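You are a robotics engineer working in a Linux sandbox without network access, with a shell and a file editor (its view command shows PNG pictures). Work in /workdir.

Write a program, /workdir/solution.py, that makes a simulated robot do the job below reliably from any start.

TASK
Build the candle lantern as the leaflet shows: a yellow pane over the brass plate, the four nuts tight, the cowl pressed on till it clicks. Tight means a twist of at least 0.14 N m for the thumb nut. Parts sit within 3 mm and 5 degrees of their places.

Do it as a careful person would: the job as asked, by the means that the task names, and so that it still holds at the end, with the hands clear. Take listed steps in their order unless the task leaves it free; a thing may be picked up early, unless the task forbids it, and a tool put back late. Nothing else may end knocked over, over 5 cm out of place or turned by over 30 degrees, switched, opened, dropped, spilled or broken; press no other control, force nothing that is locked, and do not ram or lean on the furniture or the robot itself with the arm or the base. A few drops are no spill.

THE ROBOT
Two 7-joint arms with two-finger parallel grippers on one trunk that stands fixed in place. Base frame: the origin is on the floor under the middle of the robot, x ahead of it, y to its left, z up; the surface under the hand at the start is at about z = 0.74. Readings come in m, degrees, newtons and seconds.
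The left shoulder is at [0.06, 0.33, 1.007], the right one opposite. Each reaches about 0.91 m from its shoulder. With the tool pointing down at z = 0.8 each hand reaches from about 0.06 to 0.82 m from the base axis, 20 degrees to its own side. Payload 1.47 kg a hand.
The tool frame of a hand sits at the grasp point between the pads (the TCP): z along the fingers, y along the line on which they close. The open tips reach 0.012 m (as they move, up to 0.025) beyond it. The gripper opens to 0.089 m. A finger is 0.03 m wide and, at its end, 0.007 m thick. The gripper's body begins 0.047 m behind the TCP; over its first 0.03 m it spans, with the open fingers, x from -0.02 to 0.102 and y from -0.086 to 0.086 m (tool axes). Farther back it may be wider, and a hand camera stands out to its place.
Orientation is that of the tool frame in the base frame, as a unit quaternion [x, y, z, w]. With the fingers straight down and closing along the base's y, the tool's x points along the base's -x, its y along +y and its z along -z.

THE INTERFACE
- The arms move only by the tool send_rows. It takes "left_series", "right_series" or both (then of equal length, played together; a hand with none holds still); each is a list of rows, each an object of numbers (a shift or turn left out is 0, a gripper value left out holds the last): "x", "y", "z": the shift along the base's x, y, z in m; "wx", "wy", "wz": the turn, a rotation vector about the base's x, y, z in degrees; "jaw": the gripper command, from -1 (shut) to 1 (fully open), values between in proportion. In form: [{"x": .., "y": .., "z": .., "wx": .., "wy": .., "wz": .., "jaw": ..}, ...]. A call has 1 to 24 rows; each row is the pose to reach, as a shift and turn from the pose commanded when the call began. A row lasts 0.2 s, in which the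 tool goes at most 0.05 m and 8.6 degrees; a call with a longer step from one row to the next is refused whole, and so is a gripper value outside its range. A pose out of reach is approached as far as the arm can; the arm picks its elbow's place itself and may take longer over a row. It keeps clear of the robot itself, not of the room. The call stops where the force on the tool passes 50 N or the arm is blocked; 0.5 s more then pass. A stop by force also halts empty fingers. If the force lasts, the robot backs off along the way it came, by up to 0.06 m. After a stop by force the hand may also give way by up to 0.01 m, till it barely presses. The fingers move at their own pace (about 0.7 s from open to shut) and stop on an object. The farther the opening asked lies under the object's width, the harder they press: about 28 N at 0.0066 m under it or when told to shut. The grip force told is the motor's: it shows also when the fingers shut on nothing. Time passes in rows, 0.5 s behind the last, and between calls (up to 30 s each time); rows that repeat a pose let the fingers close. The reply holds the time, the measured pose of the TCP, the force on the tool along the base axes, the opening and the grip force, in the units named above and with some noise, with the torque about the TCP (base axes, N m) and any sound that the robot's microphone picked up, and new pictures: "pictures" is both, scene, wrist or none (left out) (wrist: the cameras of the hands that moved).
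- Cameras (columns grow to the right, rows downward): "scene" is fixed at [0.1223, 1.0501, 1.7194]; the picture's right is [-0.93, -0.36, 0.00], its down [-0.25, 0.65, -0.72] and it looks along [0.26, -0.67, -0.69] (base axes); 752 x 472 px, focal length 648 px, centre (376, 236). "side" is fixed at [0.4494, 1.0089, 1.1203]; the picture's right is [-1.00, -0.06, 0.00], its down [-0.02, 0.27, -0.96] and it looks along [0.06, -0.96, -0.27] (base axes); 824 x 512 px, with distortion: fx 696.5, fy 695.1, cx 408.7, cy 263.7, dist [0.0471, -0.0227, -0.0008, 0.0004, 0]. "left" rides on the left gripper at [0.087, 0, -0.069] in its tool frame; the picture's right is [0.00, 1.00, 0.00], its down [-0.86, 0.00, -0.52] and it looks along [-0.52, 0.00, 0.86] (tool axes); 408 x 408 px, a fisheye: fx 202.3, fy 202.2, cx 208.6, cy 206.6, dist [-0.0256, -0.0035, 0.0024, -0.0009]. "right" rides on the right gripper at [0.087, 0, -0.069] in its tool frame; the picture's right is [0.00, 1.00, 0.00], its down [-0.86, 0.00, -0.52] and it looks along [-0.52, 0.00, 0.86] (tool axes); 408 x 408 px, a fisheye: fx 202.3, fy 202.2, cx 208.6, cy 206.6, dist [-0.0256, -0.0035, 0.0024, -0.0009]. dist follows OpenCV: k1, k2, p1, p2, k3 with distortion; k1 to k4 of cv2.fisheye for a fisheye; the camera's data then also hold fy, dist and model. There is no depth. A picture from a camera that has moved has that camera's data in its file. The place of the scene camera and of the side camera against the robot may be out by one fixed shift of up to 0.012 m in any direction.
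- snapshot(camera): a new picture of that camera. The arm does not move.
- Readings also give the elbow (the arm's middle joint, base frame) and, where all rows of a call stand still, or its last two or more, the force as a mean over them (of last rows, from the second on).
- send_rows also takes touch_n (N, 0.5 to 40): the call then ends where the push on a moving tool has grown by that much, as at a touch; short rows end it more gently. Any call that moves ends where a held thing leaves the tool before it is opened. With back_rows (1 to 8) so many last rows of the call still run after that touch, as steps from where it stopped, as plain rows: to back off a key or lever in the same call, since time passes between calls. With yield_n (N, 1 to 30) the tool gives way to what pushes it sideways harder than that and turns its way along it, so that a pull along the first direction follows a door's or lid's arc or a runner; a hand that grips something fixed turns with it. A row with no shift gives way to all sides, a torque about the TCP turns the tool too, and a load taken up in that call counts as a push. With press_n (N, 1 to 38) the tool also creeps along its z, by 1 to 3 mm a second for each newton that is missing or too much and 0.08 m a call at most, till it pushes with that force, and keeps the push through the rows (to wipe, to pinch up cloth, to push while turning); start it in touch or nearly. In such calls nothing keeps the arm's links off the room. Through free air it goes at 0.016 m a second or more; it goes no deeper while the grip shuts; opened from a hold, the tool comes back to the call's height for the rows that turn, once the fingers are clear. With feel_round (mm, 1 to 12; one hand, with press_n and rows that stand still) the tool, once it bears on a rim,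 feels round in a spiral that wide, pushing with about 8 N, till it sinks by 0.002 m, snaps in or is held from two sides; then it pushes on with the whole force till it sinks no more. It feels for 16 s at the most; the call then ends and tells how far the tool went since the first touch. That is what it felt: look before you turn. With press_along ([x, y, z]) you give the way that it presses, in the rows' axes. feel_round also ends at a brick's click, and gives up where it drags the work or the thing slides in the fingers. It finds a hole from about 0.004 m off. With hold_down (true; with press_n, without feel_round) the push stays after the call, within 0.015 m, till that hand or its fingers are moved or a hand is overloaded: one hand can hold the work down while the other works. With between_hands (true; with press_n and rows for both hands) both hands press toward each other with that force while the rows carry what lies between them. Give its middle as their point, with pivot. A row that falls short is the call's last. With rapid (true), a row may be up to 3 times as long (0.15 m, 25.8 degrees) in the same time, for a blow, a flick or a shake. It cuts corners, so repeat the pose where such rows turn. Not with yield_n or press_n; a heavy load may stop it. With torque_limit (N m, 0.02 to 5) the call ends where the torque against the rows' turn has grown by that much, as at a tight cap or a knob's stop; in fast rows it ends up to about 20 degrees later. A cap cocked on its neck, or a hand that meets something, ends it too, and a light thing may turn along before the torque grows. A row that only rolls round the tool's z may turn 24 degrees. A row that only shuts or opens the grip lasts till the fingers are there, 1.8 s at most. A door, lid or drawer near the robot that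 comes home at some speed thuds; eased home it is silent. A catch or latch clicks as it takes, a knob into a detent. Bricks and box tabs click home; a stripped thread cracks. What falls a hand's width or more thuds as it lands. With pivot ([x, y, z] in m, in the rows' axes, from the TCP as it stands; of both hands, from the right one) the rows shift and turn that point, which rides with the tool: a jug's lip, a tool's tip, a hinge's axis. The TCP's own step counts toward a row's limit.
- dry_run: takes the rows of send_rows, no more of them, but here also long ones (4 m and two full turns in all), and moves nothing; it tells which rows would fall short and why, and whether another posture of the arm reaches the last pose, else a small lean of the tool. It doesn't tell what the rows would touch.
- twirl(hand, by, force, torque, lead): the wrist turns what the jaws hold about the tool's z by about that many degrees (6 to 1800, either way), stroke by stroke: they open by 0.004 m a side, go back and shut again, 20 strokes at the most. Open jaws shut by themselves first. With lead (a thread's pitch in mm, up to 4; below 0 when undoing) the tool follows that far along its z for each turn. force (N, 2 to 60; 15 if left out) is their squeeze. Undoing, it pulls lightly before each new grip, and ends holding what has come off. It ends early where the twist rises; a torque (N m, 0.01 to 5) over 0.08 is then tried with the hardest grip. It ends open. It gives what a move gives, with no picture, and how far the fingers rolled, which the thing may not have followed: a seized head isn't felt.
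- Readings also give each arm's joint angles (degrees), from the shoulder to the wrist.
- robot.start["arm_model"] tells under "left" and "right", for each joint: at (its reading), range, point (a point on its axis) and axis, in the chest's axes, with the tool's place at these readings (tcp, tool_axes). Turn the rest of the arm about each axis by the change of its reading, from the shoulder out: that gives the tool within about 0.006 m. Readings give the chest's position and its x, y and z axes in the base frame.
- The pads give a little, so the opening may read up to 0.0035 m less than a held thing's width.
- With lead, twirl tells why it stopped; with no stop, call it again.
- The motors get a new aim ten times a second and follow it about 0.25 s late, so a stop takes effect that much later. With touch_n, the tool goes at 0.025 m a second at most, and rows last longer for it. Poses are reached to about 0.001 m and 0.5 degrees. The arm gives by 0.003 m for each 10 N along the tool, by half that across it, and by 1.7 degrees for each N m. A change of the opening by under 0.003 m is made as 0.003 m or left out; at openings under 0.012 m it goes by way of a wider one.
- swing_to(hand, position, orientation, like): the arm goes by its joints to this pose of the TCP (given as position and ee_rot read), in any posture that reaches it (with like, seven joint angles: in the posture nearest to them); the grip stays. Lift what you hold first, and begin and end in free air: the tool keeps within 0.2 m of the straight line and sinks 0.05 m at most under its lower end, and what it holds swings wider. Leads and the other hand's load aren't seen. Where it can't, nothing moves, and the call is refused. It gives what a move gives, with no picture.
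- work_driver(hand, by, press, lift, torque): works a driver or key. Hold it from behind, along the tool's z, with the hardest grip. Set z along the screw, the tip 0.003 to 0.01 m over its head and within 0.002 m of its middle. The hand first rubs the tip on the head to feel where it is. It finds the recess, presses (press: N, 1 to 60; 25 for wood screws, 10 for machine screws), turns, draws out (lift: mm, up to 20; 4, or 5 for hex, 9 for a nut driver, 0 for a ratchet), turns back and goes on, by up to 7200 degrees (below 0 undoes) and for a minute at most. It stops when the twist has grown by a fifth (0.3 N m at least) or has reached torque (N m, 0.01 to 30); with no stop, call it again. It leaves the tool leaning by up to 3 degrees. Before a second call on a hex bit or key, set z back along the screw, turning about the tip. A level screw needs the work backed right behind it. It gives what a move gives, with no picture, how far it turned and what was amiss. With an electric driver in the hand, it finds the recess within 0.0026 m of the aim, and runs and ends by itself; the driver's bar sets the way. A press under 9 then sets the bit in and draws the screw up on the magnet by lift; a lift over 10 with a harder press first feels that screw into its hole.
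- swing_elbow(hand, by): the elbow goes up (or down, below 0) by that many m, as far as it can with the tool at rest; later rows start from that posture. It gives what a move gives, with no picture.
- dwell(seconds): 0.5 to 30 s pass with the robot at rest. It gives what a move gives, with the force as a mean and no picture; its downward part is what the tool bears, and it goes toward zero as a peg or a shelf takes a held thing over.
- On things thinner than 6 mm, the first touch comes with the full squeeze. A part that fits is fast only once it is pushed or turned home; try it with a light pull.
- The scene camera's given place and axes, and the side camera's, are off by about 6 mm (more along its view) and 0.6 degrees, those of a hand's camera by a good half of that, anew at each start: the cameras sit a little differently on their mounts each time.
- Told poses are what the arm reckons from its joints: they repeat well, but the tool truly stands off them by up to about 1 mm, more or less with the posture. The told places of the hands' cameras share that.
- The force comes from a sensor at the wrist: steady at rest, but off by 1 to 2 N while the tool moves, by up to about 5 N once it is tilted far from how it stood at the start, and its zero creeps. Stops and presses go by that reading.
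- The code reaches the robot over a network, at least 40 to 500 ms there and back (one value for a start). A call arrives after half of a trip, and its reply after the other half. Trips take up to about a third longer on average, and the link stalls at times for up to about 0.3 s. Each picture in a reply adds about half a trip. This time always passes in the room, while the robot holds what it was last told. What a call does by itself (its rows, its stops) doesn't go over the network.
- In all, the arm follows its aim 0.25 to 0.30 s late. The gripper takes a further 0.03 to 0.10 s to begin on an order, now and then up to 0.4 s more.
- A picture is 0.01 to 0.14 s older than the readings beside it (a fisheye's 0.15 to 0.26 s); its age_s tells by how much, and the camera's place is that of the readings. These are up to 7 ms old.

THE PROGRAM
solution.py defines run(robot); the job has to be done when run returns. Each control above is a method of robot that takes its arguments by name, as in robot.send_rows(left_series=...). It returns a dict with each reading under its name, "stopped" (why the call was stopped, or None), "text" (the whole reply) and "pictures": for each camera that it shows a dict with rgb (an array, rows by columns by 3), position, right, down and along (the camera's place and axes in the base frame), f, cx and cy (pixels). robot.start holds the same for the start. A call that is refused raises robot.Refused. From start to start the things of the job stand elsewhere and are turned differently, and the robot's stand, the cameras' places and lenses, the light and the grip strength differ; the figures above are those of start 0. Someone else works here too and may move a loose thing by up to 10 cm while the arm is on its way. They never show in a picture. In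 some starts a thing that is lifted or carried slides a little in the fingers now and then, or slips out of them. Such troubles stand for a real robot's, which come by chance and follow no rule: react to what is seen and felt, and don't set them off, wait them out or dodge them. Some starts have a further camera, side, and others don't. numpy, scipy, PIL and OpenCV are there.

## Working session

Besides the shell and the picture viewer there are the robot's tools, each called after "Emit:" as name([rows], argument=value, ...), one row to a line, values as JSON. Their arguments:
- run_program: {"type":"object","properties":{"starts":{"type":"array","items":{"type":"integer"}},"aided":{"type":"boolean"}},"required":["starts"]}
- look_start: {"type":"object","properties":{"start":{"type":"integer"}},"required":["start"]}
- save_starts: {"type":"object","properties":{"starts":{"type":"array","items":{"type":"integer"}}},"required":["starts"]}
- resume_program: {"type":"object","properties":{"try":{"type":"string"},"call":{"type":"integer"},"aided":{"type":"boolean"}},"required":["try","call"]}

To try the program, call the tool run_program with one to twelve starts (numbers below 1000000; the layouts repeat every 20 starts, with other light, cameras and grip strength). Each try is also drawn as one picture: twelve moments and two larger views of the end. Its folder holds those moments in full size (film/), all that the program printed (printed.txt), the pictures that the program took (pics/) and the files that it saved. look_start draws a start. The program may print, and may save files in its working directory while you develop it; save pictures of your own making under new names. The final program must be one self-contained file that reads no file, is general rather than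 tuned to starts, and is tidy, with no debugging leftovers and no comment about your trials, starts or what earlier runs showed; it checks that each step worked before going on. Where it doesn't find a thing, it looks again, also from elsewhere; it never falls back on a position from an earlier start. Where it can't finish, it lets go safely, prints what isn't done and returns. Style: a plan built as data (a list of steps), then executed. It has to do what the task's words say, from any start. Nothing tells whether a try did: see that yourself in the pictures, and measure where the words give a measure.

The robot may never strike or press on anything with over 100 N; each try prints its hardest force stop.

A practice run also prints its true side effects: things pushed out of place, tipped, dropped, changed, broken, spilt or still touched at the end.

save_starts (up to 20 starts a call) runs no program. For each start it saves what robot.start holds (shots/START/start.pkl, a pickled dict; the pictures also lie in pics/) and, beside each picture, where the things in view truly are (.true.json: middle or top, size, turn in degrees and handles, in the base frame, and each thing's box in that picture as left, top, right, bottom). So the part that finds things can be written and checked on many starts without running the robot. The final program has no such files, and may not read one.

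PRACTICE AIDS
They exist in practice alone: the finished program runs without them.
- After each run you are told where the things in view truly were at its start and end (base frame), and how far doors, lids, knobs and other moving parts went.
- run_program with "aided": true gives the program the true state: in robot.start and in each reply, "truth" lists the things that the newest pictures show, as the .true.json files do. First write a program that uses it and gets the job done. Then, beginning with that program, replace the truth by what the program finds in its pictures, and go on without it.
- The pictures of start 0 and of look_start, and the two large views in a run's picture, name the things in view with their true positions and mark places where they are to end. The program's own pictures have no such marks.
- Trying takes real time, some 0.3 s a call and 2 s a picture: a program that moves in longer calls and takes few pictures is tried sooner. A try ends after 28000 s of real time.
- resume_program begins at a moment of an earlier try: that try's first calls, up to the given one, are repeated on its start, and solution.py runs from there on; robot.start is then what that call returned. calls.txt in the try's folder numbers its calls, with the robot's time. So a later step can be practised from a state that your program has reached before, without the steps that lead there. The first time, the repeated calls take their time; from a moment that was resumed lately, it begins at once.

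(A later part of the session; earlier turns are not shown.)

```bash
cd /workdir && ls runs | tail -20 && cat dev/mk.py && cat dev/final.py
```

```text
031_start212
031_start213
031_start214
031_start215
031_start216
031_start217
031_start218
031_start219
031_start221
031_start224
031_start235
031_start247
036_start218
036_start260
036_start261
036_start262
036_start265
036_start267
036_start270
036_start274
"""mk.py body [run key]: build solution.py from src + dev/body, optionally resuming from a kept state"""
import sys,glob,pickle,base64
s=''.join(open(f).read() for f in sorted(glob.glob('/workdir/src/*.py')))
if sys.argv[1]!='-': s+=open(f'/workdir/dev/{sys.argv[1]}.py').read()
s+=open('/workdir/dev/harness.py').read()
if len(sys.argv)>2:
    d=glob.glob(f'/workdir/runs/{sys.argv[2]}*/')[0]; st=pickle.load(open(d+'states.pkl','rb'))[int(sys.argv[3])]; st['step']=int(sys.argv[3])
    s+=f"\nimport base64\nSTATE=_pk.loads(base64.b64decode({base64.b64encode(pickle.dumps(st))!r}))\n"; print('resume',d,'call',st['call'])
open('/workdir/solution.py','w').write(s); compile(s,'s','exec')
"""build the final solution.py (no dev lines) and lint it"""
import glob,re,ast,sys,collections
s=''.join(open(f).read() for f in sorted(glob.glob('/workdir/src/*.py')))
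s=''.join(l for l in s.splitlines(True) if not l.lstrip().startswith('dbg(') and not l.rstrip().endswith('# dev'))
s=re.sub(r'\n{4,}','\n\n\n',s)
s=re.sub(r'\n+(# -{20,}\n# [^\n]*\n# -{20,}\n)\n+(def |class |@)',r'\n\n\n\1\n\n\2',s)
s=re.sub(r'\n+(# -{20,}\n# [^\n]*\n# -{20,}\n)',r'\n\n\n\1',s)
out=sys.argv[1] if len(sys.argv)>1 else '/workdir/solution.py'
open(out,'w').write(s); T=ast.parse(s)
uses=collections.Counter()
for n in ast.walk(T):
    if isinstance(n,ast.Name) and isinstance(n.ctx,ast.Load): uses[n.id]+=1
    if isinstance(n,ast.Attribute) and isinstance(n.ctx,ast.Load): uses[n.attr]+=1
import builtins
defined=set(dir(builtins))
for n in ast.walk(T):
    if isinstance(n,(ast.FunctionDef,ast.ClassDef)):
        defined.add(n.name)
        if not uses[n.name] and not n.name.startswith('__') and n.name!='run': print('unused def',n.name)
    if isinstance(n,ast.Name) and isinstance(n.ctx,ast.Store): defined.add(n.id)
    if isinstance(n,ast.arg): defined.add(n.arg)
    if isinstance(n,ast.alias):
        defined.add(n.asname or n.name)
        if not uses[n.asname or n.name]: print('unused import',n.name)
    if isinstance(n,ast.ExceptHandler) and n.name: defined.add(n.name)
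    if isinstance(n,ast.Attribute) and isinstance(n.ctx,ast.Store) and not uses[n.attr]: print('unused attr',n.attr,n.lineno)
    if isinstance(n,ast.FunctionDef):
        loads={m.id for m in ast.walk(n) if isinstance(m,ast.Name) and isinstance(m.ctx,ast.Load)}
        for m in ast.walk(n):
            name=m.id if isinstance(m,ast.Name) and isinstance(m.ctx,ast.Store) else m.arg if isinstance(m,ast.arg) else None
            if name and name not in loads and name not in('_','self'): print('unused local',n.name,name,m.lineno)
for n in T.body:
    for m in ast.walk(n) if isinstance(n,ast.Assign) else ():
        if isinstance(m,ast.Name) and isinstance(m.ctx,ast.Store) and not uses[m.id]: print('unused global',m.id)
for n in ast.walk(T):
    if isinstance(n,ast.Name) and n.id not in defined: print('UNDEFINED',n.id,n.lineno)
L=s.splitlines(); print(len(L),'lines',len(s),'bytes; longest',max(map(len,L)),'over140',sum(len(l)>140 for l in L),'over120',sum(len(l)>120 for l in L))
```

```bash
cd /workdir && cat src/d_vision.py src/e_finder.py
```

```text
# ---------------------------------------------------------------------------
# Pictures of the hand cameras, and fitting shapes to their edges
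# ---------------------------------------------------------------------------

COLOURS = np.array([[205, 165, 115], [100, 68, 50], [165, 125, 30], [205, 200, 190], [185, 45, 40],
                    [190, 100, 55], [50, 52, 55], [200, 150, 22], [45, 115, 120], [35, 22, 12],
                    [185, 160, 110], [205, 175, 70], [150, 146, 140], [225, 222, 215], [40, 38, 36]], float)
TONES = {   # the ranges of hue, saturation and brightness that a material shows
    TABLE: ((27, 38), (0.28, 0.56), (0.42, 1.1)), WOOD: ((10, 28.5), (0.18, 0.85), (0.1, 0.6)),
    BRASS: ((35.5, 66), (0.5, 1.1), (0.35, 2)), YELLOW: ((33, 50), (0.56, 1.1), (0.35, 2)),
    COPPER: ((14, 27), (0.58, 1.1), (0.46, 2)), WAX: ((-15, 13), (0.48, 1.1), (0.25, 2)),
    TEAL: ((55, 200), (0.09, 1.1), (0.2, 0.8)), GREY: ((-90, 270), (-1, 0.27), (0.33, 2)),
    BLACK: ((-90, 270), (-1, 0.36), (-1, 0.36)), PAPER: ((-90, 270), (-1, 0.2), (0.55, 2))}
GLARES = {BRASS: [((45, 80), (0.22, 1.1), (0.85, 2))]}      # and those where it mirrors a lamp
TONE_BLUR = (3.0, 0.06, 0.06)
TABLE_AREA = ((0.2, -0.52), (0.82, 0.62))
FIELD_OF_VIEW, CLIPPED = 63.0, 248
POINT_NOISE, EDGE_NOISE = 0.35, 0.2     # pixels: of each point, and shared by the points of one edge


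class Unknown:
    """A pose to be estimated, with what is known about it beforehand."""

    def __init__(self, value, shift, angle):
        self.value = value.copy()
        self.expect(shift, angle)

    def expect(self, shift, angle, axes=np.eye(4)):
        """Take the present value as the prior, with spreads (m, degrees) along axes given in its own frame."""
        spread = np.r_[np.broadcast_to(shift, 3), np.radians(np.broadcast_to(angle, 3))]
        axes = np.kron(np.eye(2), axes[:3, :3])
        self.prior, self.weight = self.value.copy(), axes @ np.diag(spread ** -2.0) @ axes.T


class Body(Unknown):
    """A shape that rests in the base frame or, if held, in the tool frame."""

    def __init__(self, shape, value, shift, angle, held=False):
        super().__init__(value, shift, angle)
        self.shape, self.held = shape, held
        self.support = 0.0      # the share of its edges that the last fit found in the pictures
        self.count = 0  # dev

    def place(self, view):
        return view.tool @ view.slack.value @ self.value if self.held else self.value


class View:
    """One picture of a hand camera, with the tool's pose and the camera's mount on it."""

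    def __init__(self, picture, tool, mount, gap, load=()):
        self.rgb = np.array(picture["rgb"], np.float32)
        self.tool, self.mount, self.gap, self.load, self.tones = tool, mount, gap, list(load), {}
        self.slack = Unknown(np.eye(4), 0.4 * MM, 0.08)
        self.focal = np.array([picture["f"], picture.get("fy", picture["f"])])
        self.centre = np.array([picture["cx"], picture["cy"]])
        self.angles = np.linspace(0, 1.6, 3201)
        self.radii = self.angles * (1 + sum(k * self.angles ** (2 * i + 2) for i, k in enumerate(picture["dist"])))
        spots = self.table_pixels()
        self.sound = 1.0 - self.unclip(spots).astype(np.float32)       # 0 where the colour is only a guess
        self.rgb *= self.balance(spots)

    def table_pixels(self):
        """The rows and columns of some pixels that look towards the table."""
        pixels = np.mgrid[8:self.rgb.shape[1]:6, 8:self.rgb.shape[0]:6].reshape(2, -1).T
        rays = self.rays(pixels)
        spots = self.eye + rays * ((TABLE_HEIGHT - self.eye[2]) / np.minimum(rays[:, 2], -1e-3))[:, None]
        towards = self.inside(pixels) & np.all((spots[:, :2] > TABLE_AREA[0]) & (spots[:, :2] < TABLE_AREA[1]), 1)
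        return tuple(pixels[towards].T[::-1])

    def unclip(self, spots):
        """If the table is overexposed, tell its green from its blue and its red from its green; returns where green is made up."""
        known, filled = self.rgb[..., 2] < CLIPPED - 8, []
        for channel in (1, 0):
            light = self.rgb[..., channel]
            cut = known & (light > CLIPPED)
            filled.append(cut & (cut[spots].sum() > 0.2 * len(spots[0])))
            guess = self.rgb[..., channel + 1] * COLOURS[TABLE, channel] / COLOURS[TABLE, channel + 1]
            light[:] = np.maximum(light, guess * filled[-1])
            known &= filled[-1] | ~cut
        return filled[0]

    def balance(self, spots):
        """The gain for each colour that gives the table its usual colour."""
        red, green, blue = (self.rgb[spots] + 1.0).T
        wood = (abs(green / red - 0.8) < 0.11) & (abs(blue / red - 0.54) < 0.2) & (red > 90)
        if wood.sum() < 30:
            return 1.0
        wood &= red >= np.median(red[wood])
        return COLOURS[TABLE] / np.median(np.c_[red, green, blue][wood], 0)

    @property
    def camera(self):
        return self.tool @ self.slack.value @ self.mount.value

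    @property
    def eye(self):
        return self.camera[:3, 3]

    def project(self, points):
        local = apply(inverse(self.camera), points)
        sideways = np.maximum(np.hypot(local[..., 0], local[..., 1]), 1e-9)
        radius = np.interp(np.arctan2(sideways, local[..., 2]), self.angles, self.radii)
        return self.centre + self.focal * local[..., :2] * (radius / sideways)[..., None]

    def rays(self, pixels):
        flat = (pixels - self.centre) / self.focal
        radius = np.maximum(np.linalg.norm(flat, axis=-1, keepdims=True), 1e-9)
        angle = np.interp(radius, self.radii, self.angles)
        return np.concatenate([flat / radius * np.sin(angle), np.cos(angle)], -1) @ self.camera[:3, :3].T

    def inside(self, pixels, margin=5):
        size = np.array(self.rgb.shape[1::-1])
        limit = np.interp(math.radians(FIELD_OF_VIEW), self.angles, self.radii)
        return (np.all((pixels > margin) & (pixels < size - 1 - margin), -1)
                & (np.linalg.norm((pixels - self.centre) / self.focal, axis=-1) < limit))

    def colours(self, pixels, image=None, order=cv2.INTER_CUBIC):
        """The picture's values at pixels, an array of rows by columns by 2."""
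        image = self.rgb if image is None else image
        return cv2.remap(image, np.ascontiguousarray(pixels, np.float32), None, order)

    def tone(self, material):
        """A picture of how well each pixel's colour suits the material, from 0 to 1."""
        if material not in self.tones:
            hsv = cv2.cvtColor(np.maximum(self.rgb, 1.0) / 255, cv2.COLOR_RGB2HSV)
            hsv[..., 0] = wrap(hsv[..., 0] - 90) + 90
            ranges = map(np.transpose, [TONES[material], *GLARES.get(material, [])])
            margin = np.max([(np.minimum(hsv - low, high - hsv) / TONE_BLUR).min(2) for low, high in ranges], 0)
            self.tones[material] = np.clip(0.5 + margin, 0, 1).astype(np.float32)
        return self.tones[material]

    def clear(self):
        """A picture that is 1 where the camera looks past the gripper and its load."""
        height, width = self.rgb.shape[:2]
        pixels = np.mgrid[1.5:width:4, 1.5:height:4].T
        depth = cast([self.gripper(), *self.load], self.eye, self.rays(pixels.reshape(-1, 2)))[0]
        free = self.inside(pixels) & np.isinf(depth).reshape(pixels.shape[:2])
        return cv2.resize(free.astype(np.float32), (width, height))

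    def gripper(self):
        return gripper_shape(self.gap), self.tool @ self.slack.value


class Edges:
    """The edge points of one body that one view shows, with the step in colour expected there."""

    def __init__(self, view, body, scene):
        self.view, self.body = view, body
        place, eye = body.place(view), view.eye
        step = 2.0 * math.dist(eye, apply(place, body.shape.corners().mean(0))) / view.focal[0]
        self.points, self.directions, labels = body.shape.edge_points(apply(inverse(place), eye), step)
        world, pixels, normals = self.locate()
        distance = np.linalg.norm(world - eye, axis=1)
        seen = view.inside(pixels) & (cast(scene, eye, (world - eye) / distance[:, None])[0] > distance - 1.2 * MM)
        probes = pixels[seen, None] + np.array([-2.2, -0.5, 0.5, 2.2])[:, None] * normals[seen, None]
        _, material, face = cast(scene, eye, view.rays(probes.reshape(-1, 2)))
        material, face = material.reshape(-1, 4), (face + 200 * material).reshape(-1, 4)
        plain = (material[:, 0] == material[:, 1]) & (material[:, 2] == material[:, 3])
        border = material[:, 1] != material[:, 2]
        crease = (face[:, 0] == face[:, 1]) & (face[:, 2] == face[:, 3]) & (face[:, 1] != face[:, 2])
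        keep = plain & (border | crease) & (material != ROBOT).all(1)
        self.points, self.directions = self.points[seen][keep], self.directions[seen][keep]
        self.border = border[keep]
        labels = labels[seen][keep]
        self.weight = 1.0 / (POINT_NOISE ** 2 + EDGE_NOISE ** 2 * np.bincount(labels)[labels])
        self.materials = material[keep, 1:3]

    def locate(self):
        place = self.body.place(self.view)
        world = apply(place, self.points)
        pixels = self.view.project(world)
        along = unit(self.view.project(world + 1e-4 * self.directions @ place[:3, :3].T) - pixels)
        return world, pixels, np.c_[-along[:, 1], along[:, 0]]

    def strengths(self, pixels, normals, offsets):
        """How much the picture looks like the expected edge at these offsets (px) across it."""
        line = pixels[:, None] + offsets[:, None] * normals[:, None]
        rise = self.view.colours(line + 0.6 * normals[:, None]) - self.view.colours(line - 0.6 * normals[:, None])
        size = np.linalg.norm(rise, axis=2)
        before, after = (np.where((material == TABLE)[:, None, None], self.view.colours(line + side * normals[:, None]),
                                  COLOURS[material][:, None]) for material, side in zip(self.materials.T, (-2.0, 2.0)))
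        agreeing = (rise * unit(after - before)).sum(2)
        return np.where(self.border[:, None], 0.7 * np.maximum(agreeing, 0.0) + 0.3 * size, size)

    def measure(self, reach):
        """Look up to reach pixels across each edge point for the edge in the picture."""
        _, pixels, self.normals = self.locate()
        offsets = np.arange(-reach - 0.5, reach + 0.51, 0.5)
        strength = self.strengths(pixels, self.normals, offsets)
        inner = strength[:, 1:-1]
        peaks = (inner >= strength[:, :-2]) & (inner > strength[:, 2:])
        rating = peaks * inner * np.exp(-0.5 * (offsets[1:-1] / reach) ** 2)
        best, rows = rating.argmax(1) + 1, np.arange(len(pixels))
        before, peak, after = (strength[rows, best + i] for i in (-1, 0, 1))
        fine = np.clip(0.5 * (after - before) / np.maximum(2 * peak - before - after, 1e-6), -0.5, 0.5)
        self.found = pixels + (offsets[best] + 0.5 * fine)[:, None] * self.normals
        clarity = np.clip((peak - 5.0) / 25.0, 0.0, 1.0) * (rating.max(1) > 0)
        self.trust = clarity * np.where(self.border, 1.0, 0.3)

    def linearise(self):
        """The misfits (px), and how they change with a step of the body, the tool and the mount."""
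        view = self.view
        world = apply(self.body.place(view), self.points)
        pixels = view.project(world)
        misfit = ((self.found - pixels) * self.normals).sum(1)
        slope = np.stack([((view.project(world + 1e-5 * axis) - pixels) * self.normals).sum(1) * 1e5
                          for axis in np.eye(3)], 1)

        def through(frame):
            local = slope @ frame[:3, :3]
            return np.c_[local, np.cross(apply(inverse(frame), world), local)]

        terms = [(self.body, through(self.body.place(view))), (view.mount, -through(view.camera))]
        if not self.body.held:
            terms.append((view.slack, -through(view.tool @ view.slack.value)))
        return misfit, terms


def edges_of(view, bodies, others=()):
    scene = [(body.shape, body.place(view)) for body in bodies] + list(others) + [view.gripper()]
    return [edges for edges in (Edges(view, body, scene) for body in bodies) if len(edges.points)]


def likeness(view, body, others):
    """The body's edges that the picture shows just where they would be, less those that it does not."""
    edges = Edges(view, body, [(body.shape, body.place(view)), view.gripper(), *others])
    if not len(edges.points):
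        return 0.0
    _, pixels, normals = edges.locate()
    strength = edges.strengths(pixels, normals, np.array([-0.7, 0.0, 0.7])).max(1)
    return float(edges.weight @ (np.clip((strength - 3.0) / 20.0, 0.0, 1.0) - 0.4)) * EDGE_NOISE ** 2


def fit(sights, extra=(), others=(), reaches=(4.0, 2.5, 1.5, 1.0)):
    """Move the bodies of sights, a list of (view, bodies), and the extra unknowns to fit the pictures."""
    bodies = list(dict.fromkeys(body for _, seen in sights for body in seen))
    unknowns = bodies + list(extra)
    slot = {unknown: slice(6 * i, 6 * i + 6) for i, unknown in enumerate(unknowns)}
    for reach in reaches:
        groups = [edges for view, seen in sights for edges in edges_of(view, seen, others)]
        for edges in groups:
            edges.measure(reach)
        for scale in (0.7 * reach, 0.45 * reach, 0.35 * reach):
            matrix, pull = np.zeros((6 * len(unknowns),) * 2), np.zeros(6 * len(unknowns))
            for unknown, where in slot.items():
                matrix[where, where] = unknown.weight
                pull[where] = -unknown.weight @ offset_from(unknown.prior, unknown.value)
            for edges in groups:
                misfit, terms = edges.linearise()
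                weight = edges.weight * edges.trust / (1 + (misfit / scale) ** 2)
                terms = [(slot[unknown], jacobian) for unknown, jacobian in terms if unknown in slot]
                for where, jacobian in terms:
                    pull[where] += jacobian.T @ (weight * misfit)
                    for where_too, jacobian_too in terms:
                        matrix[where, where_too] += jacobian.T @ (weight[:, None] * jacobian_too)
            step = np.linalg.solve(matrix, pull)
            for unknown, where in slot.items():
                unknown.value = nudged(unknown.value, step[where])
    for body in bodies:
        found = [((np.abs(edges.linearise()[0]) < 0.8) & (edges.trust > 0.15))[edges.border]
                 for edges in groups if edges.body is body]
        found = np.concatenate(found + [np.zeros(0)])
        body.support = float(found.sum() / max(len(found), 1))
        body.count = len(found)  # dev



# ---------------------------------------------------------------------------
# Finding parts anywhere on the table
# ---------------------------------------------------------------------------

CELL = 2.5 * MM
SEARCH_AREA, LEAFLET_AREA = ((0.14, -0.58), (0.84, 0.68)), ((0.45, -0.5), (1.0, 0.65))
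LEVEL = (0.1, 0.1)
LIKELY, SURE = 0.2, 0.55     # agreement of a fitted part with the pictures


class Part(Body):
    def __init__(self, kind, value):
        self.kind, self.rating = kind, 0.0
        super().__init__(kind.shape, value, MM, 1.0)
        self.views = []         # the pictures in which it was last found
        self.grasp = None       # its pose in the tool frame as it was picked up
        self.seat = None        # its pose in the base's frame, once it is on the lantern
        self.fast = False       # screwed tight or clicked home
        self.cloud = kind.shape.edge_points(np.zeros(3), 4 * MM)[0]

    def expect(self, shift, angle, axes=np.eye(4)):
        super().expect(shift, angle, axes)
        self.weight[5, 5] += 0.0 if self.kind.period else 1e8      # the turn of a round part does not show

    def rest(self, shift, yaw, sink=0.2 * MM):
        """Expect it where it is thought to rest, within these spreads."""
        self.expect((shift, shift, sink), (*LEVEL, yaw), inverse(self.value))

    @property
    def top(self):
        return apply(self.value, self.shape.corners())[:, 2].max()

    @property
    def middle(self):
        return apply(self.value, self.kind.centre)

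    @property
    def astray(self):
        """Whether it is anything but upright on the table or in its rack."""
        height = self.value[2, 3] - TABLE_HEIGHT
        return tilt_of(self.value) > 2.5 or min(abs(height), abs(height - self.kind.stand)) > 2.5 * MM

    def overlaps(self, parts):
        gaps = (a.shape.distance(apply(inverse(a.value) @ b.value, b.cloud))
                for other in parts if other.kind not in RACKS for a, b in ((self, other), (other, self)))
        return any(gap.min() < -2 * MM or np.mean(gap < 6 * MM) > 0.35 for gap in gaps)


def scene_of(parts):
    return [(part.shape, part.value) for part in parts]


def evidence(views, material, area, level):
    """A grid over the area, and how sure the views are that at this level a cell lies in a thing of this material."""
    (x0, y0), (x1, y1) = area
    cells = np.moveaxis(np.mgrid[x0:x1:CELL, y0:y1:CELL], 0, -1)
    points, total, weights = np.dstack([cells, np.full(cells.shape[:2], level)]), 0.0, 1e-3
    for view in views:
        pixels = view.project(points)
        weight = view.colours(pixels, view.clear, cv2.INTER_LINEAR) * (0.3 / np.linalg.norm(points - view.eye, axis=-1)) ** 2
        bare = (material != TABLE) * view.tone(TABLE) * view.sound
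        total += weight * view.colours(pixels, view.tone(material) - 2.0 * bare, cv2.INTER_LINEAR)
        weights += weight
    return cells, np.clip(total / (weights + 0.05), 0.0, 1.0).astype(np.float32)


def find_table(views):
    """The part of the search area that is table: it ends at the table's near edge and at its right edge."""
    cells, layer = evidence(views, TABLE, SEARCH_AREA, TABLE_HEIGHT)
    x, y = cells[:, 0, 0], cells[0, :, 1]
    near = x[np.argmax(layer[:, np.abs(y + 0.05) < 0.35].mean(1) > 0.4)]
    return (near, y[np.argmax(layer[(near < x) & (x < 0.75)].mean(0) > 0.4)]), SEARCH_AREA[1]


def find_leaflet(views):
    """The leaflet, by the near edge of the largest white patch; as a list that is empty if there is none."""
    cells, layer = evidence(views, PAPER, LEAFLET_AREA, TABLE_HEIGHT + LEAFLET.level)
    white = layer > 0.25
    labels = ndimage.label(ndimage.binary_dilation(white, iterations=3))[0] * white
    patch = cells[labels == 1 + np.bincount(labels.ravel(), minlength=2)[1:].argmax()]
    if len(patch) * CELL ** 2 < 0.005:
        return []
    edges = []
    for yaw in range(-40, 41):
        back, along = (patch @ pose(yaw=yaw)[:2, :2]).T
        along = along[back < back.min() + 0.03]
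        edges.append((np.sum(back < back.min() + 0.01), pose(yaw=yaw) @ pose(back.min(), (along.min() + along.max()) / 2, TABLE_HEIGHT)))
    return [Part(LEAFLET, max(edges, key=lambda edge: edge[0])[1])]


def stencil(shape, place, level):
    """Weights that favour the shape's section at a level, and count against its surroundings."""
    radius = math.ceil(np.hypot(*apply(place, shape.corners())[:, :2].T).max() / CELL) + 5
    cells = np.mgrid[-radius:radius + 1, -radius:radius + 1].reshape(2, -1).T * CELL
    inner = shape.distance(apply(inverse(place), np.c_[cells, np.full(len(cells), level)])).reshape(2 * radius + 1, -1) < MM
    rim = ndimage.binary_dilation(inner, iterations=4) & ~ndimage.binary_dilation(inner)
    return (inner / inner.sum() - rim / rim.sum()).astype(np.float32)


def candidates(views, kind, height, area):
    """Scores and poses, the best first, for a part of this kind that stands at this height."""
    cells, layer = evidence(views, kind.colour, area, height + kind.level)
    period = 90 if kind is POST else kind.period or 1
    yaws = np.arange(-period / 2, period / 2, min(6.0, 0.3 / np.abs(kind.shape.corners()[:, :2]).max()))
    best, best_yaw = np.zeros_like(layer), np.zeros_like(layer)
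    for yaw in yaws:
        score = cv2.filter2D(layer, -1, stencil(kind.shape, pose(yaw=yaw), kind.level), borderType=cv2.BORDER_CONSTANT)
        best, best_yaw = np.maximum(best, score), np.where(score > best, yaw, best_yaw)
    found = []
    while best.max() > 0.12 and len(found) < 40:
        cell = np.unravel_index(best.argmax(), best.shape)
        found.append((float(best[cell]), pose(*cells[cell], height, best_yaw[cell])))
        best[np.linalg.norm(cells - cells[cell], axis=-1) < 16 * MM] = 0
    return found


def pixels_over(view, points, counts=(30, 30)):
    """A grid of pixels, so many columns and rows, over the picture of points."""
    lines = [np.linspace(values.min(), values.max(), count) for values, count in zip(view.project(points).T, counts)]
    return np.stack(np.meshgrid(*lines), -1).reshape(-1, 2)


def tones_on(view, part, others, pixels):
    """How well those of pixels that should show the part's colour do so."""
    rays = view.rays(pixels)
    depth, material, _ = cast([(part.shape, part.place(view))], view.eye, rays)
    seen = view.inside(pixels) & (material == part.kind.colour) & (depth < cast([view.gripper(), *others], view.eye, rays)[0])
    tones, sound = (view.colours(pixels[None], image, cv2.INTER_LINEAR)[0, seen] for image in (view.tone(part.kind.colour), view.sound))
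    return np.maximum(tones, 0.5 * (1.0 - sound))


def cover(views, part, others):
    """The share of the pixels where the part should be that have its colour."""
    tones = [tones_on(view, part, others, pixels_over(view, apply(part.place(view), part.shape.corners()))) for view in views]
    return float(np.concatenate([[0.5], *tones]).mean())


def best_views(views, part, count=4):
    """The nearest of the views that show the part's place."""
    showing = [view for view in views if view.colours(view.project(part.middle)[None, None], view.clear)[0, 0] > 0.5]
    return sorted(showing, key=lambda view: math.dist(view.eye, part.middle))[:count]


def polish(views, part, others, spread=5 * MM):
    """Fit a roughly placed part to the pictures; returns how well it agrees with them, from 0 to 1."""
    part.views, views, start, results = views, best_views(views, part), part.value, []
    starts = [start]
    if part.kind is POST and not part.astray:       # it may stand in its rack or beside it
        starts = [at_height(start @ pose(yaw=yaw), TABLE_HEIGHT + z) for yaw in (0, 30, -30) for z in (POST.stand, 0.0)]
    for part.value in starts:
        part.rest(spread, 15)
        fit([(view, [part]) for view in views], (), others, (6.0, 4.0, 2.5, 1.5))
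        results.append((part.support, part.value))
    part.support, part.value = max(results, key=lambda result: result[0])
    return part.support * cover(views, part, others)


def recognise(views, kind, known, count, area):
    """Up to count upright parts of this kind that the views show in the area, apart from the known ones."""
    others, found, doubtful = scene_of(known), [], []
    for score, place in candidates(views, kind, TABLE_HEIGHT + kind.stand, area):
        part = Part(kind, place)
        if len(found) < count and len(doubtful) < 8 and not part.overlaps(known + found):
            part.rating = polish(views, part, others) * min(1.0, score / 0.5)
            (found if part.rating > SURE and not part.overlaps(known + found) else doubtful).append(part)
    for part in sorted(doubtful, key=lambda part: -part.rating):
        if len(found) < count and part.rating > LIKELY and not part.overlaps(known + found):
            found.append(part)
    dbg("recognise", kind.name, *[f"{p.rating:.2f}{'' if p in found else 'x'}" for p in dict.fromkeys(found + doubtful)])
    return found


def marks(views, part, others, patch, normal):
    """How far the middle of a patch stands out from its two flanks, on the sides towards +x, +y, -x and -y.

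    The patch has rows of three points on the +x side. Also returns how well each side was seen.
    """
    contrasts, weights = np.zeros((2, 4, len(views)))
    for side, (index, view) in itertools.product(range(4), enumerate(views)):
        face = part.value @ pose(yaw=SIDES[side])
        points = apply(face, patch)
        pixels, rays = view.project(points), (points - view.eye).reshape(-1, 3)
        distance = np.linalg.norm(rays, axis=1)
        seen = cast([view.gripper(), *others], view.eye, unit(rays))[0] > distance
        seen = (seen.reshape(-1, 3) & view.inside(pixels)).all(1)
        facing = -unit(rays[1]) @ face[:3, :3] @ normal
        if facing > 0.15 and seen.any():
            light = np.log(view.colours(pixels)[seen].sum(2).clip(1))
            contrasts[side, index] = np.median(np.median(np.c_[light[:, 1:2] - light[:, ::2], np.zeros(len(light))], 1))
            weights[side, index] = seen.mean() * facing ** 2 * (0.3 / distance.mean()) ** 4
    return contrasts, weights


def groove_scores(views, post, others):
    """For each quarter turn of the post, how strongly the pictures show its grooves there."""
    flanks = (-5.5 * MM, 0, 5.5 * MM)
    patches = [([[(9.5 * MM, y, z * MM) for y in flanks] for z in range(20, 86, 8)], (1, 0, 0)),
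               ([[(7.5 * MM, y, POST_LENGTH) for y in flanks]], UP)]
    contrasts, weights = np.concatenate([marks(views, post, others, *patch) for patch in patches], 2)
    sides = ((np.minimum(np.abs(contrasts), 0.25) - 0.06) * weights).sum(1)
    return sides + np.roll(sides, -1)


def plate_scores(views, base, others):
    """For each side of the base, how strongly the pictures show the brass plate there (below 0: not there)."""
    patch = [[(HALF + MM, (y + flank) * MM, z * MM) for flank in (-32, 0, 32)] for y in (-10, 0, 10) for z in (6, 9)]
    contrasts, weights = marks(views, base, [*others, (base.shape, base.value)], patch, (1, 0, 0))
    return ((np.clip(contrasts, 0, 0.4) - 0.15) * weights).sum(1)
```

```bash
cd /workdir && cat dev/x5.py; ls runs/036_start270; head -c 3500 runs/036_start270/dbg.txt; echo; cat runs/036_start270/printed.txt | head -30
```

```text
_look=Hand.look
def _which(robot):
    return int(np.asarray(robot.start['pictures']['scene']['rgb']).sum())%5
class _Bright:
    def __init__(s,robot,gain): s.robot,s.gain,s.rng=robot,gain,np.random.default_rng(0)
    def snapshot(s,camera):
        r=s.robot.snapshot(camera=camera); p=r['pictures'][camera]
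        a=np.minimum(np.asarray(p['rgb'],float)*s.gain,255)
        p['rgb']=np.clip(a+s.rng.normal(0,1.5,a.shape),0,255).astype(np.uint8)
        return r
def _lk(hand):
    robot=hand.robot
    if not hasattr(hand,'gain'):
        hand.gain=[{'left':1.65},{'right':1.65},{'left':1.65},{'right':1.65},{'left':1.45,'right':0.6}][_which(robot)].get(hand.name)
        if hand.gain: print('gain',hand.name,hand.gain)
    if not hand.gain: return _look(hand)
    hand.robot=_Bright(robot,hand.gain)
    try: return _look(hand)
    finally: hand.robot=robot
Hand.look=_lk
calls.txt
dbg.txt
film
film.png
log.pkl
pics
printed.txt
solution.py
states.pkl
0: KEEP 0
27: recognise base 0.69
27: recognise frame 0.85
27: recognise hood 0.52 0.21x 0.16x 0.06x 0.08x 0.04x 0.06x 0.09x
27: recognise candle 0.82
27: recognise post 0.67 0.60 0.60 0.59
27: recognise teal pane 0.60 0.27 0.20x 0.19x 0.06x 0.08x 0.02x 0.04x 0.00x
27: recognise yellow pane 0.69 0.39 0.26x 0.13x 0.10x 0.05x 0.04x 0.05x 0.03x
27: recognise dish 0.32 0.23x 0.18x 0.16x 0.16x 0.14x 0.12x 0.12x
27: recognise cowl 0.67
27: recognise nut 0.73 0.65 0.72 0.66
27: mounts [-1.88  3.24 -2.22 -0.27 -0.03 -0.21] [ 0.23  2.01  0.82 -0.07 -0.08  0.19]
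27: grooves [-0.03 -0.21  0.19  0.37]
27: grooves [ 0.39  0.76  0.27 -0.1 ]
27: grooves [ 0.19  0.71  0.31 -0.22]
27: grooves [ 0.32 -0.24  0.32  0.87]
27: KEEP 1
27: RELAY base left 0.7157 0 [0.62 0.2 ]
33: unwound left [ 18.  12.   1. 102.  -0.  66.  -5.] [0.56 0.16 0.97] None
35: sight [base [661.41 190.15 740.73] yaw 16.97 n [-0.18 -0.08] sup 0.83/665] 0.89 [ 0.23 -0.21  0.58]
38: sight [base [661.34 190.04 741.02] yaw 17.06 n [-0.15 -0.2 ] sup 0.82/1395] 0.88 [-0.03 -0.24  0.29]
41: shut 0.0044 [-0.2  0.   0.2]
41: LIFT base 97.2 [0.63 0.13 0.85]
46: put down, short 0.9426
57: gone [dish [474.83 220.92 739.83] yaw -0.50 n [ 0.03 -0.01] sup 0.37/253]
57: NOTE hunt [dish [470.79 221.76 765.1 ] yaw 164.90 n [17.61 -4.75] sup 0.73/222] tilt 161 0.63 1 unsteady 
64: unwound left [  22.   -9.   -4.  130.   -1.   59. -117.] [0.46 0.2  0.95] None
70: NOTE hunt [dish [470.62 221.77 762.75] yaw -179.29 n [21.03  0.26] sup 0.74/429] tilt 158 0.62 1 unsteady 
70: grooves [ 0.37 -0.03 -0.21  0.19]
70: grooves [ 0.76  0.27 -0.1   0.39]
70: grooves [ 0.71  0.31 -0.22  0.19]
70: grooves [ 0.87  0.32 -0.24  0.32]
70: plate [-2.19  1.88 -2.05 -2.15]
70: KEEP 2
70: NOTE retrieve [dish [470.62 221.77 762.75] yaw -179.29 n [21.03  0.26] sup 0.74/429] 5.507 left odd 0 22
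72: sight [dish [471.31 220.95 762.89] yaw -179.29 n [21.03  0.26] sup 0.75/72] 0.5 [ 0.69 -0.82  0.14]
75: sight [dish [470.9  221.38 762.84] yaw -179.29 n [21.03  0.26] sup 0.68/187] 0.5 [-0.41  0.43 -0.05]
78: shut 0.0048 [-0.7  0.6 -0.2]
79: TROUBLE Lost the dish is not between the fingers 
89: lantern [base [625.72 194.91 740.89] yaw 16.79 n [0.01 0.01] sup 0.75/1922] 0.74
89: NOTE hunt [dish [474.22 244.16 762.68] yaw -141.87 n [20.65 16.21] sup 0.65/271] tilt 153 0.56 1.06 unsteady 
99: NOTE hunt [dish [475.72 243.23 762.62] yaw -97.86 n [ 2.79 20.18] sup 0.73/429] tilt 159 0.63 1.07 unsteady 
99: grooves [ 5.44  2.19 -1.14  2.12]
99: grooves [ 0.76  0.27 -0.1   0.39]
99: grooves [ 0.71  0.31 -0.22  0.19]
99: grooves [ 0.87  0.32 -0.24  0.32]
99: NOTE retrieve [dish [475.72 243.23 762.62] yaw -97.86 n [ 2.79 20.18] sup 0.73/429] 5.599 left odd 0 21
101: sight [dish [476.88 242.97 762.56] yaw -97.86 n [ 2.78 20.18] sup 0.75/72] 0.5 [ 1.17 -0.25 -0.06]
104: sight [dish [475.64 243.34 762.55] yaw -97.86 n [ 2.78 20.19] sup 0.42/189] 0.5 [-1.24  0.37 -0.  ]
107: shut 0.0044 [-2.  -0.3  0.4]
108: TROUBLE Lost the dish is not between the fingers 
119: lantern [base [625.36 194.78 740.73] yaw 16.80 n [ 0.02 -0.08] sup 0.76/1924] 0.76
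119: NOTE hunt [dish [496.34 259.88 763.19] yaw 132.63 n [ 15.27 -16.59] sup 0.71/271] tilt 157 0.61 0.99 unsteady 
129: NOTE hunt [dish [500.83 259.72 762.83] yaw 39.47 n [-17.04 -14.03] sup 0.79/413] tilt 157 0.68 0.97 unsteady 
129: grooves [ 5.14  2.15 -1.1   1.89]
129: grooves [ 0.76  0.27 -0.1   0.39]
129: grooves [ 2.46  0.74 -0.85  0.87]
129: grooves [ 0.87  0.32 -0.24  0.32]
129: NOTE retrieve [dish 
gain left 1.65
Trouble in step 'the dish into the recess': the dish is not between the fingers.
Trouble in step 'the dish into the recess': the dish is not between the fingers.
Trouble in step 'the dish into the recess': the dish is not between the fingers.
Trouble in step 'the dish into the recess': the dish is not where it was.
Trouble in step 'the dish into the recess': the dish is not where it was.
Trouble in step 'the dish into the recess': the dish is not between the fingers.
Trouble in step 'the dish into the recess': the dish is not between the fingers.
Trouble in step 'the dish into the recess': the dish is not between the fingers.
Stopped, as the dish is not between the fingers. Not done: the dish into the recess; the candle into the dish; post 1 over its rod; post 2 over its rod; post 3 over its rod; post 4 over its rod; yellow pane 1 into its grooves; yellow pane 2 into its grooves; teal pane 1 into its grooves; teal pane 2 into its grooves; the frame over the rods; nut 1 onto its rod; nut 1 tight; nut 2 onto its rod; nut 2 tight; nut 3 onto its rod; nut 3 tight; nut 4 onto its rod; nut 4 tight; the hood into the frame; the cowl onto the chimney; the cowl clicked home
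SLID 0 hops 0 calls 300 real 499 cpu 170
```

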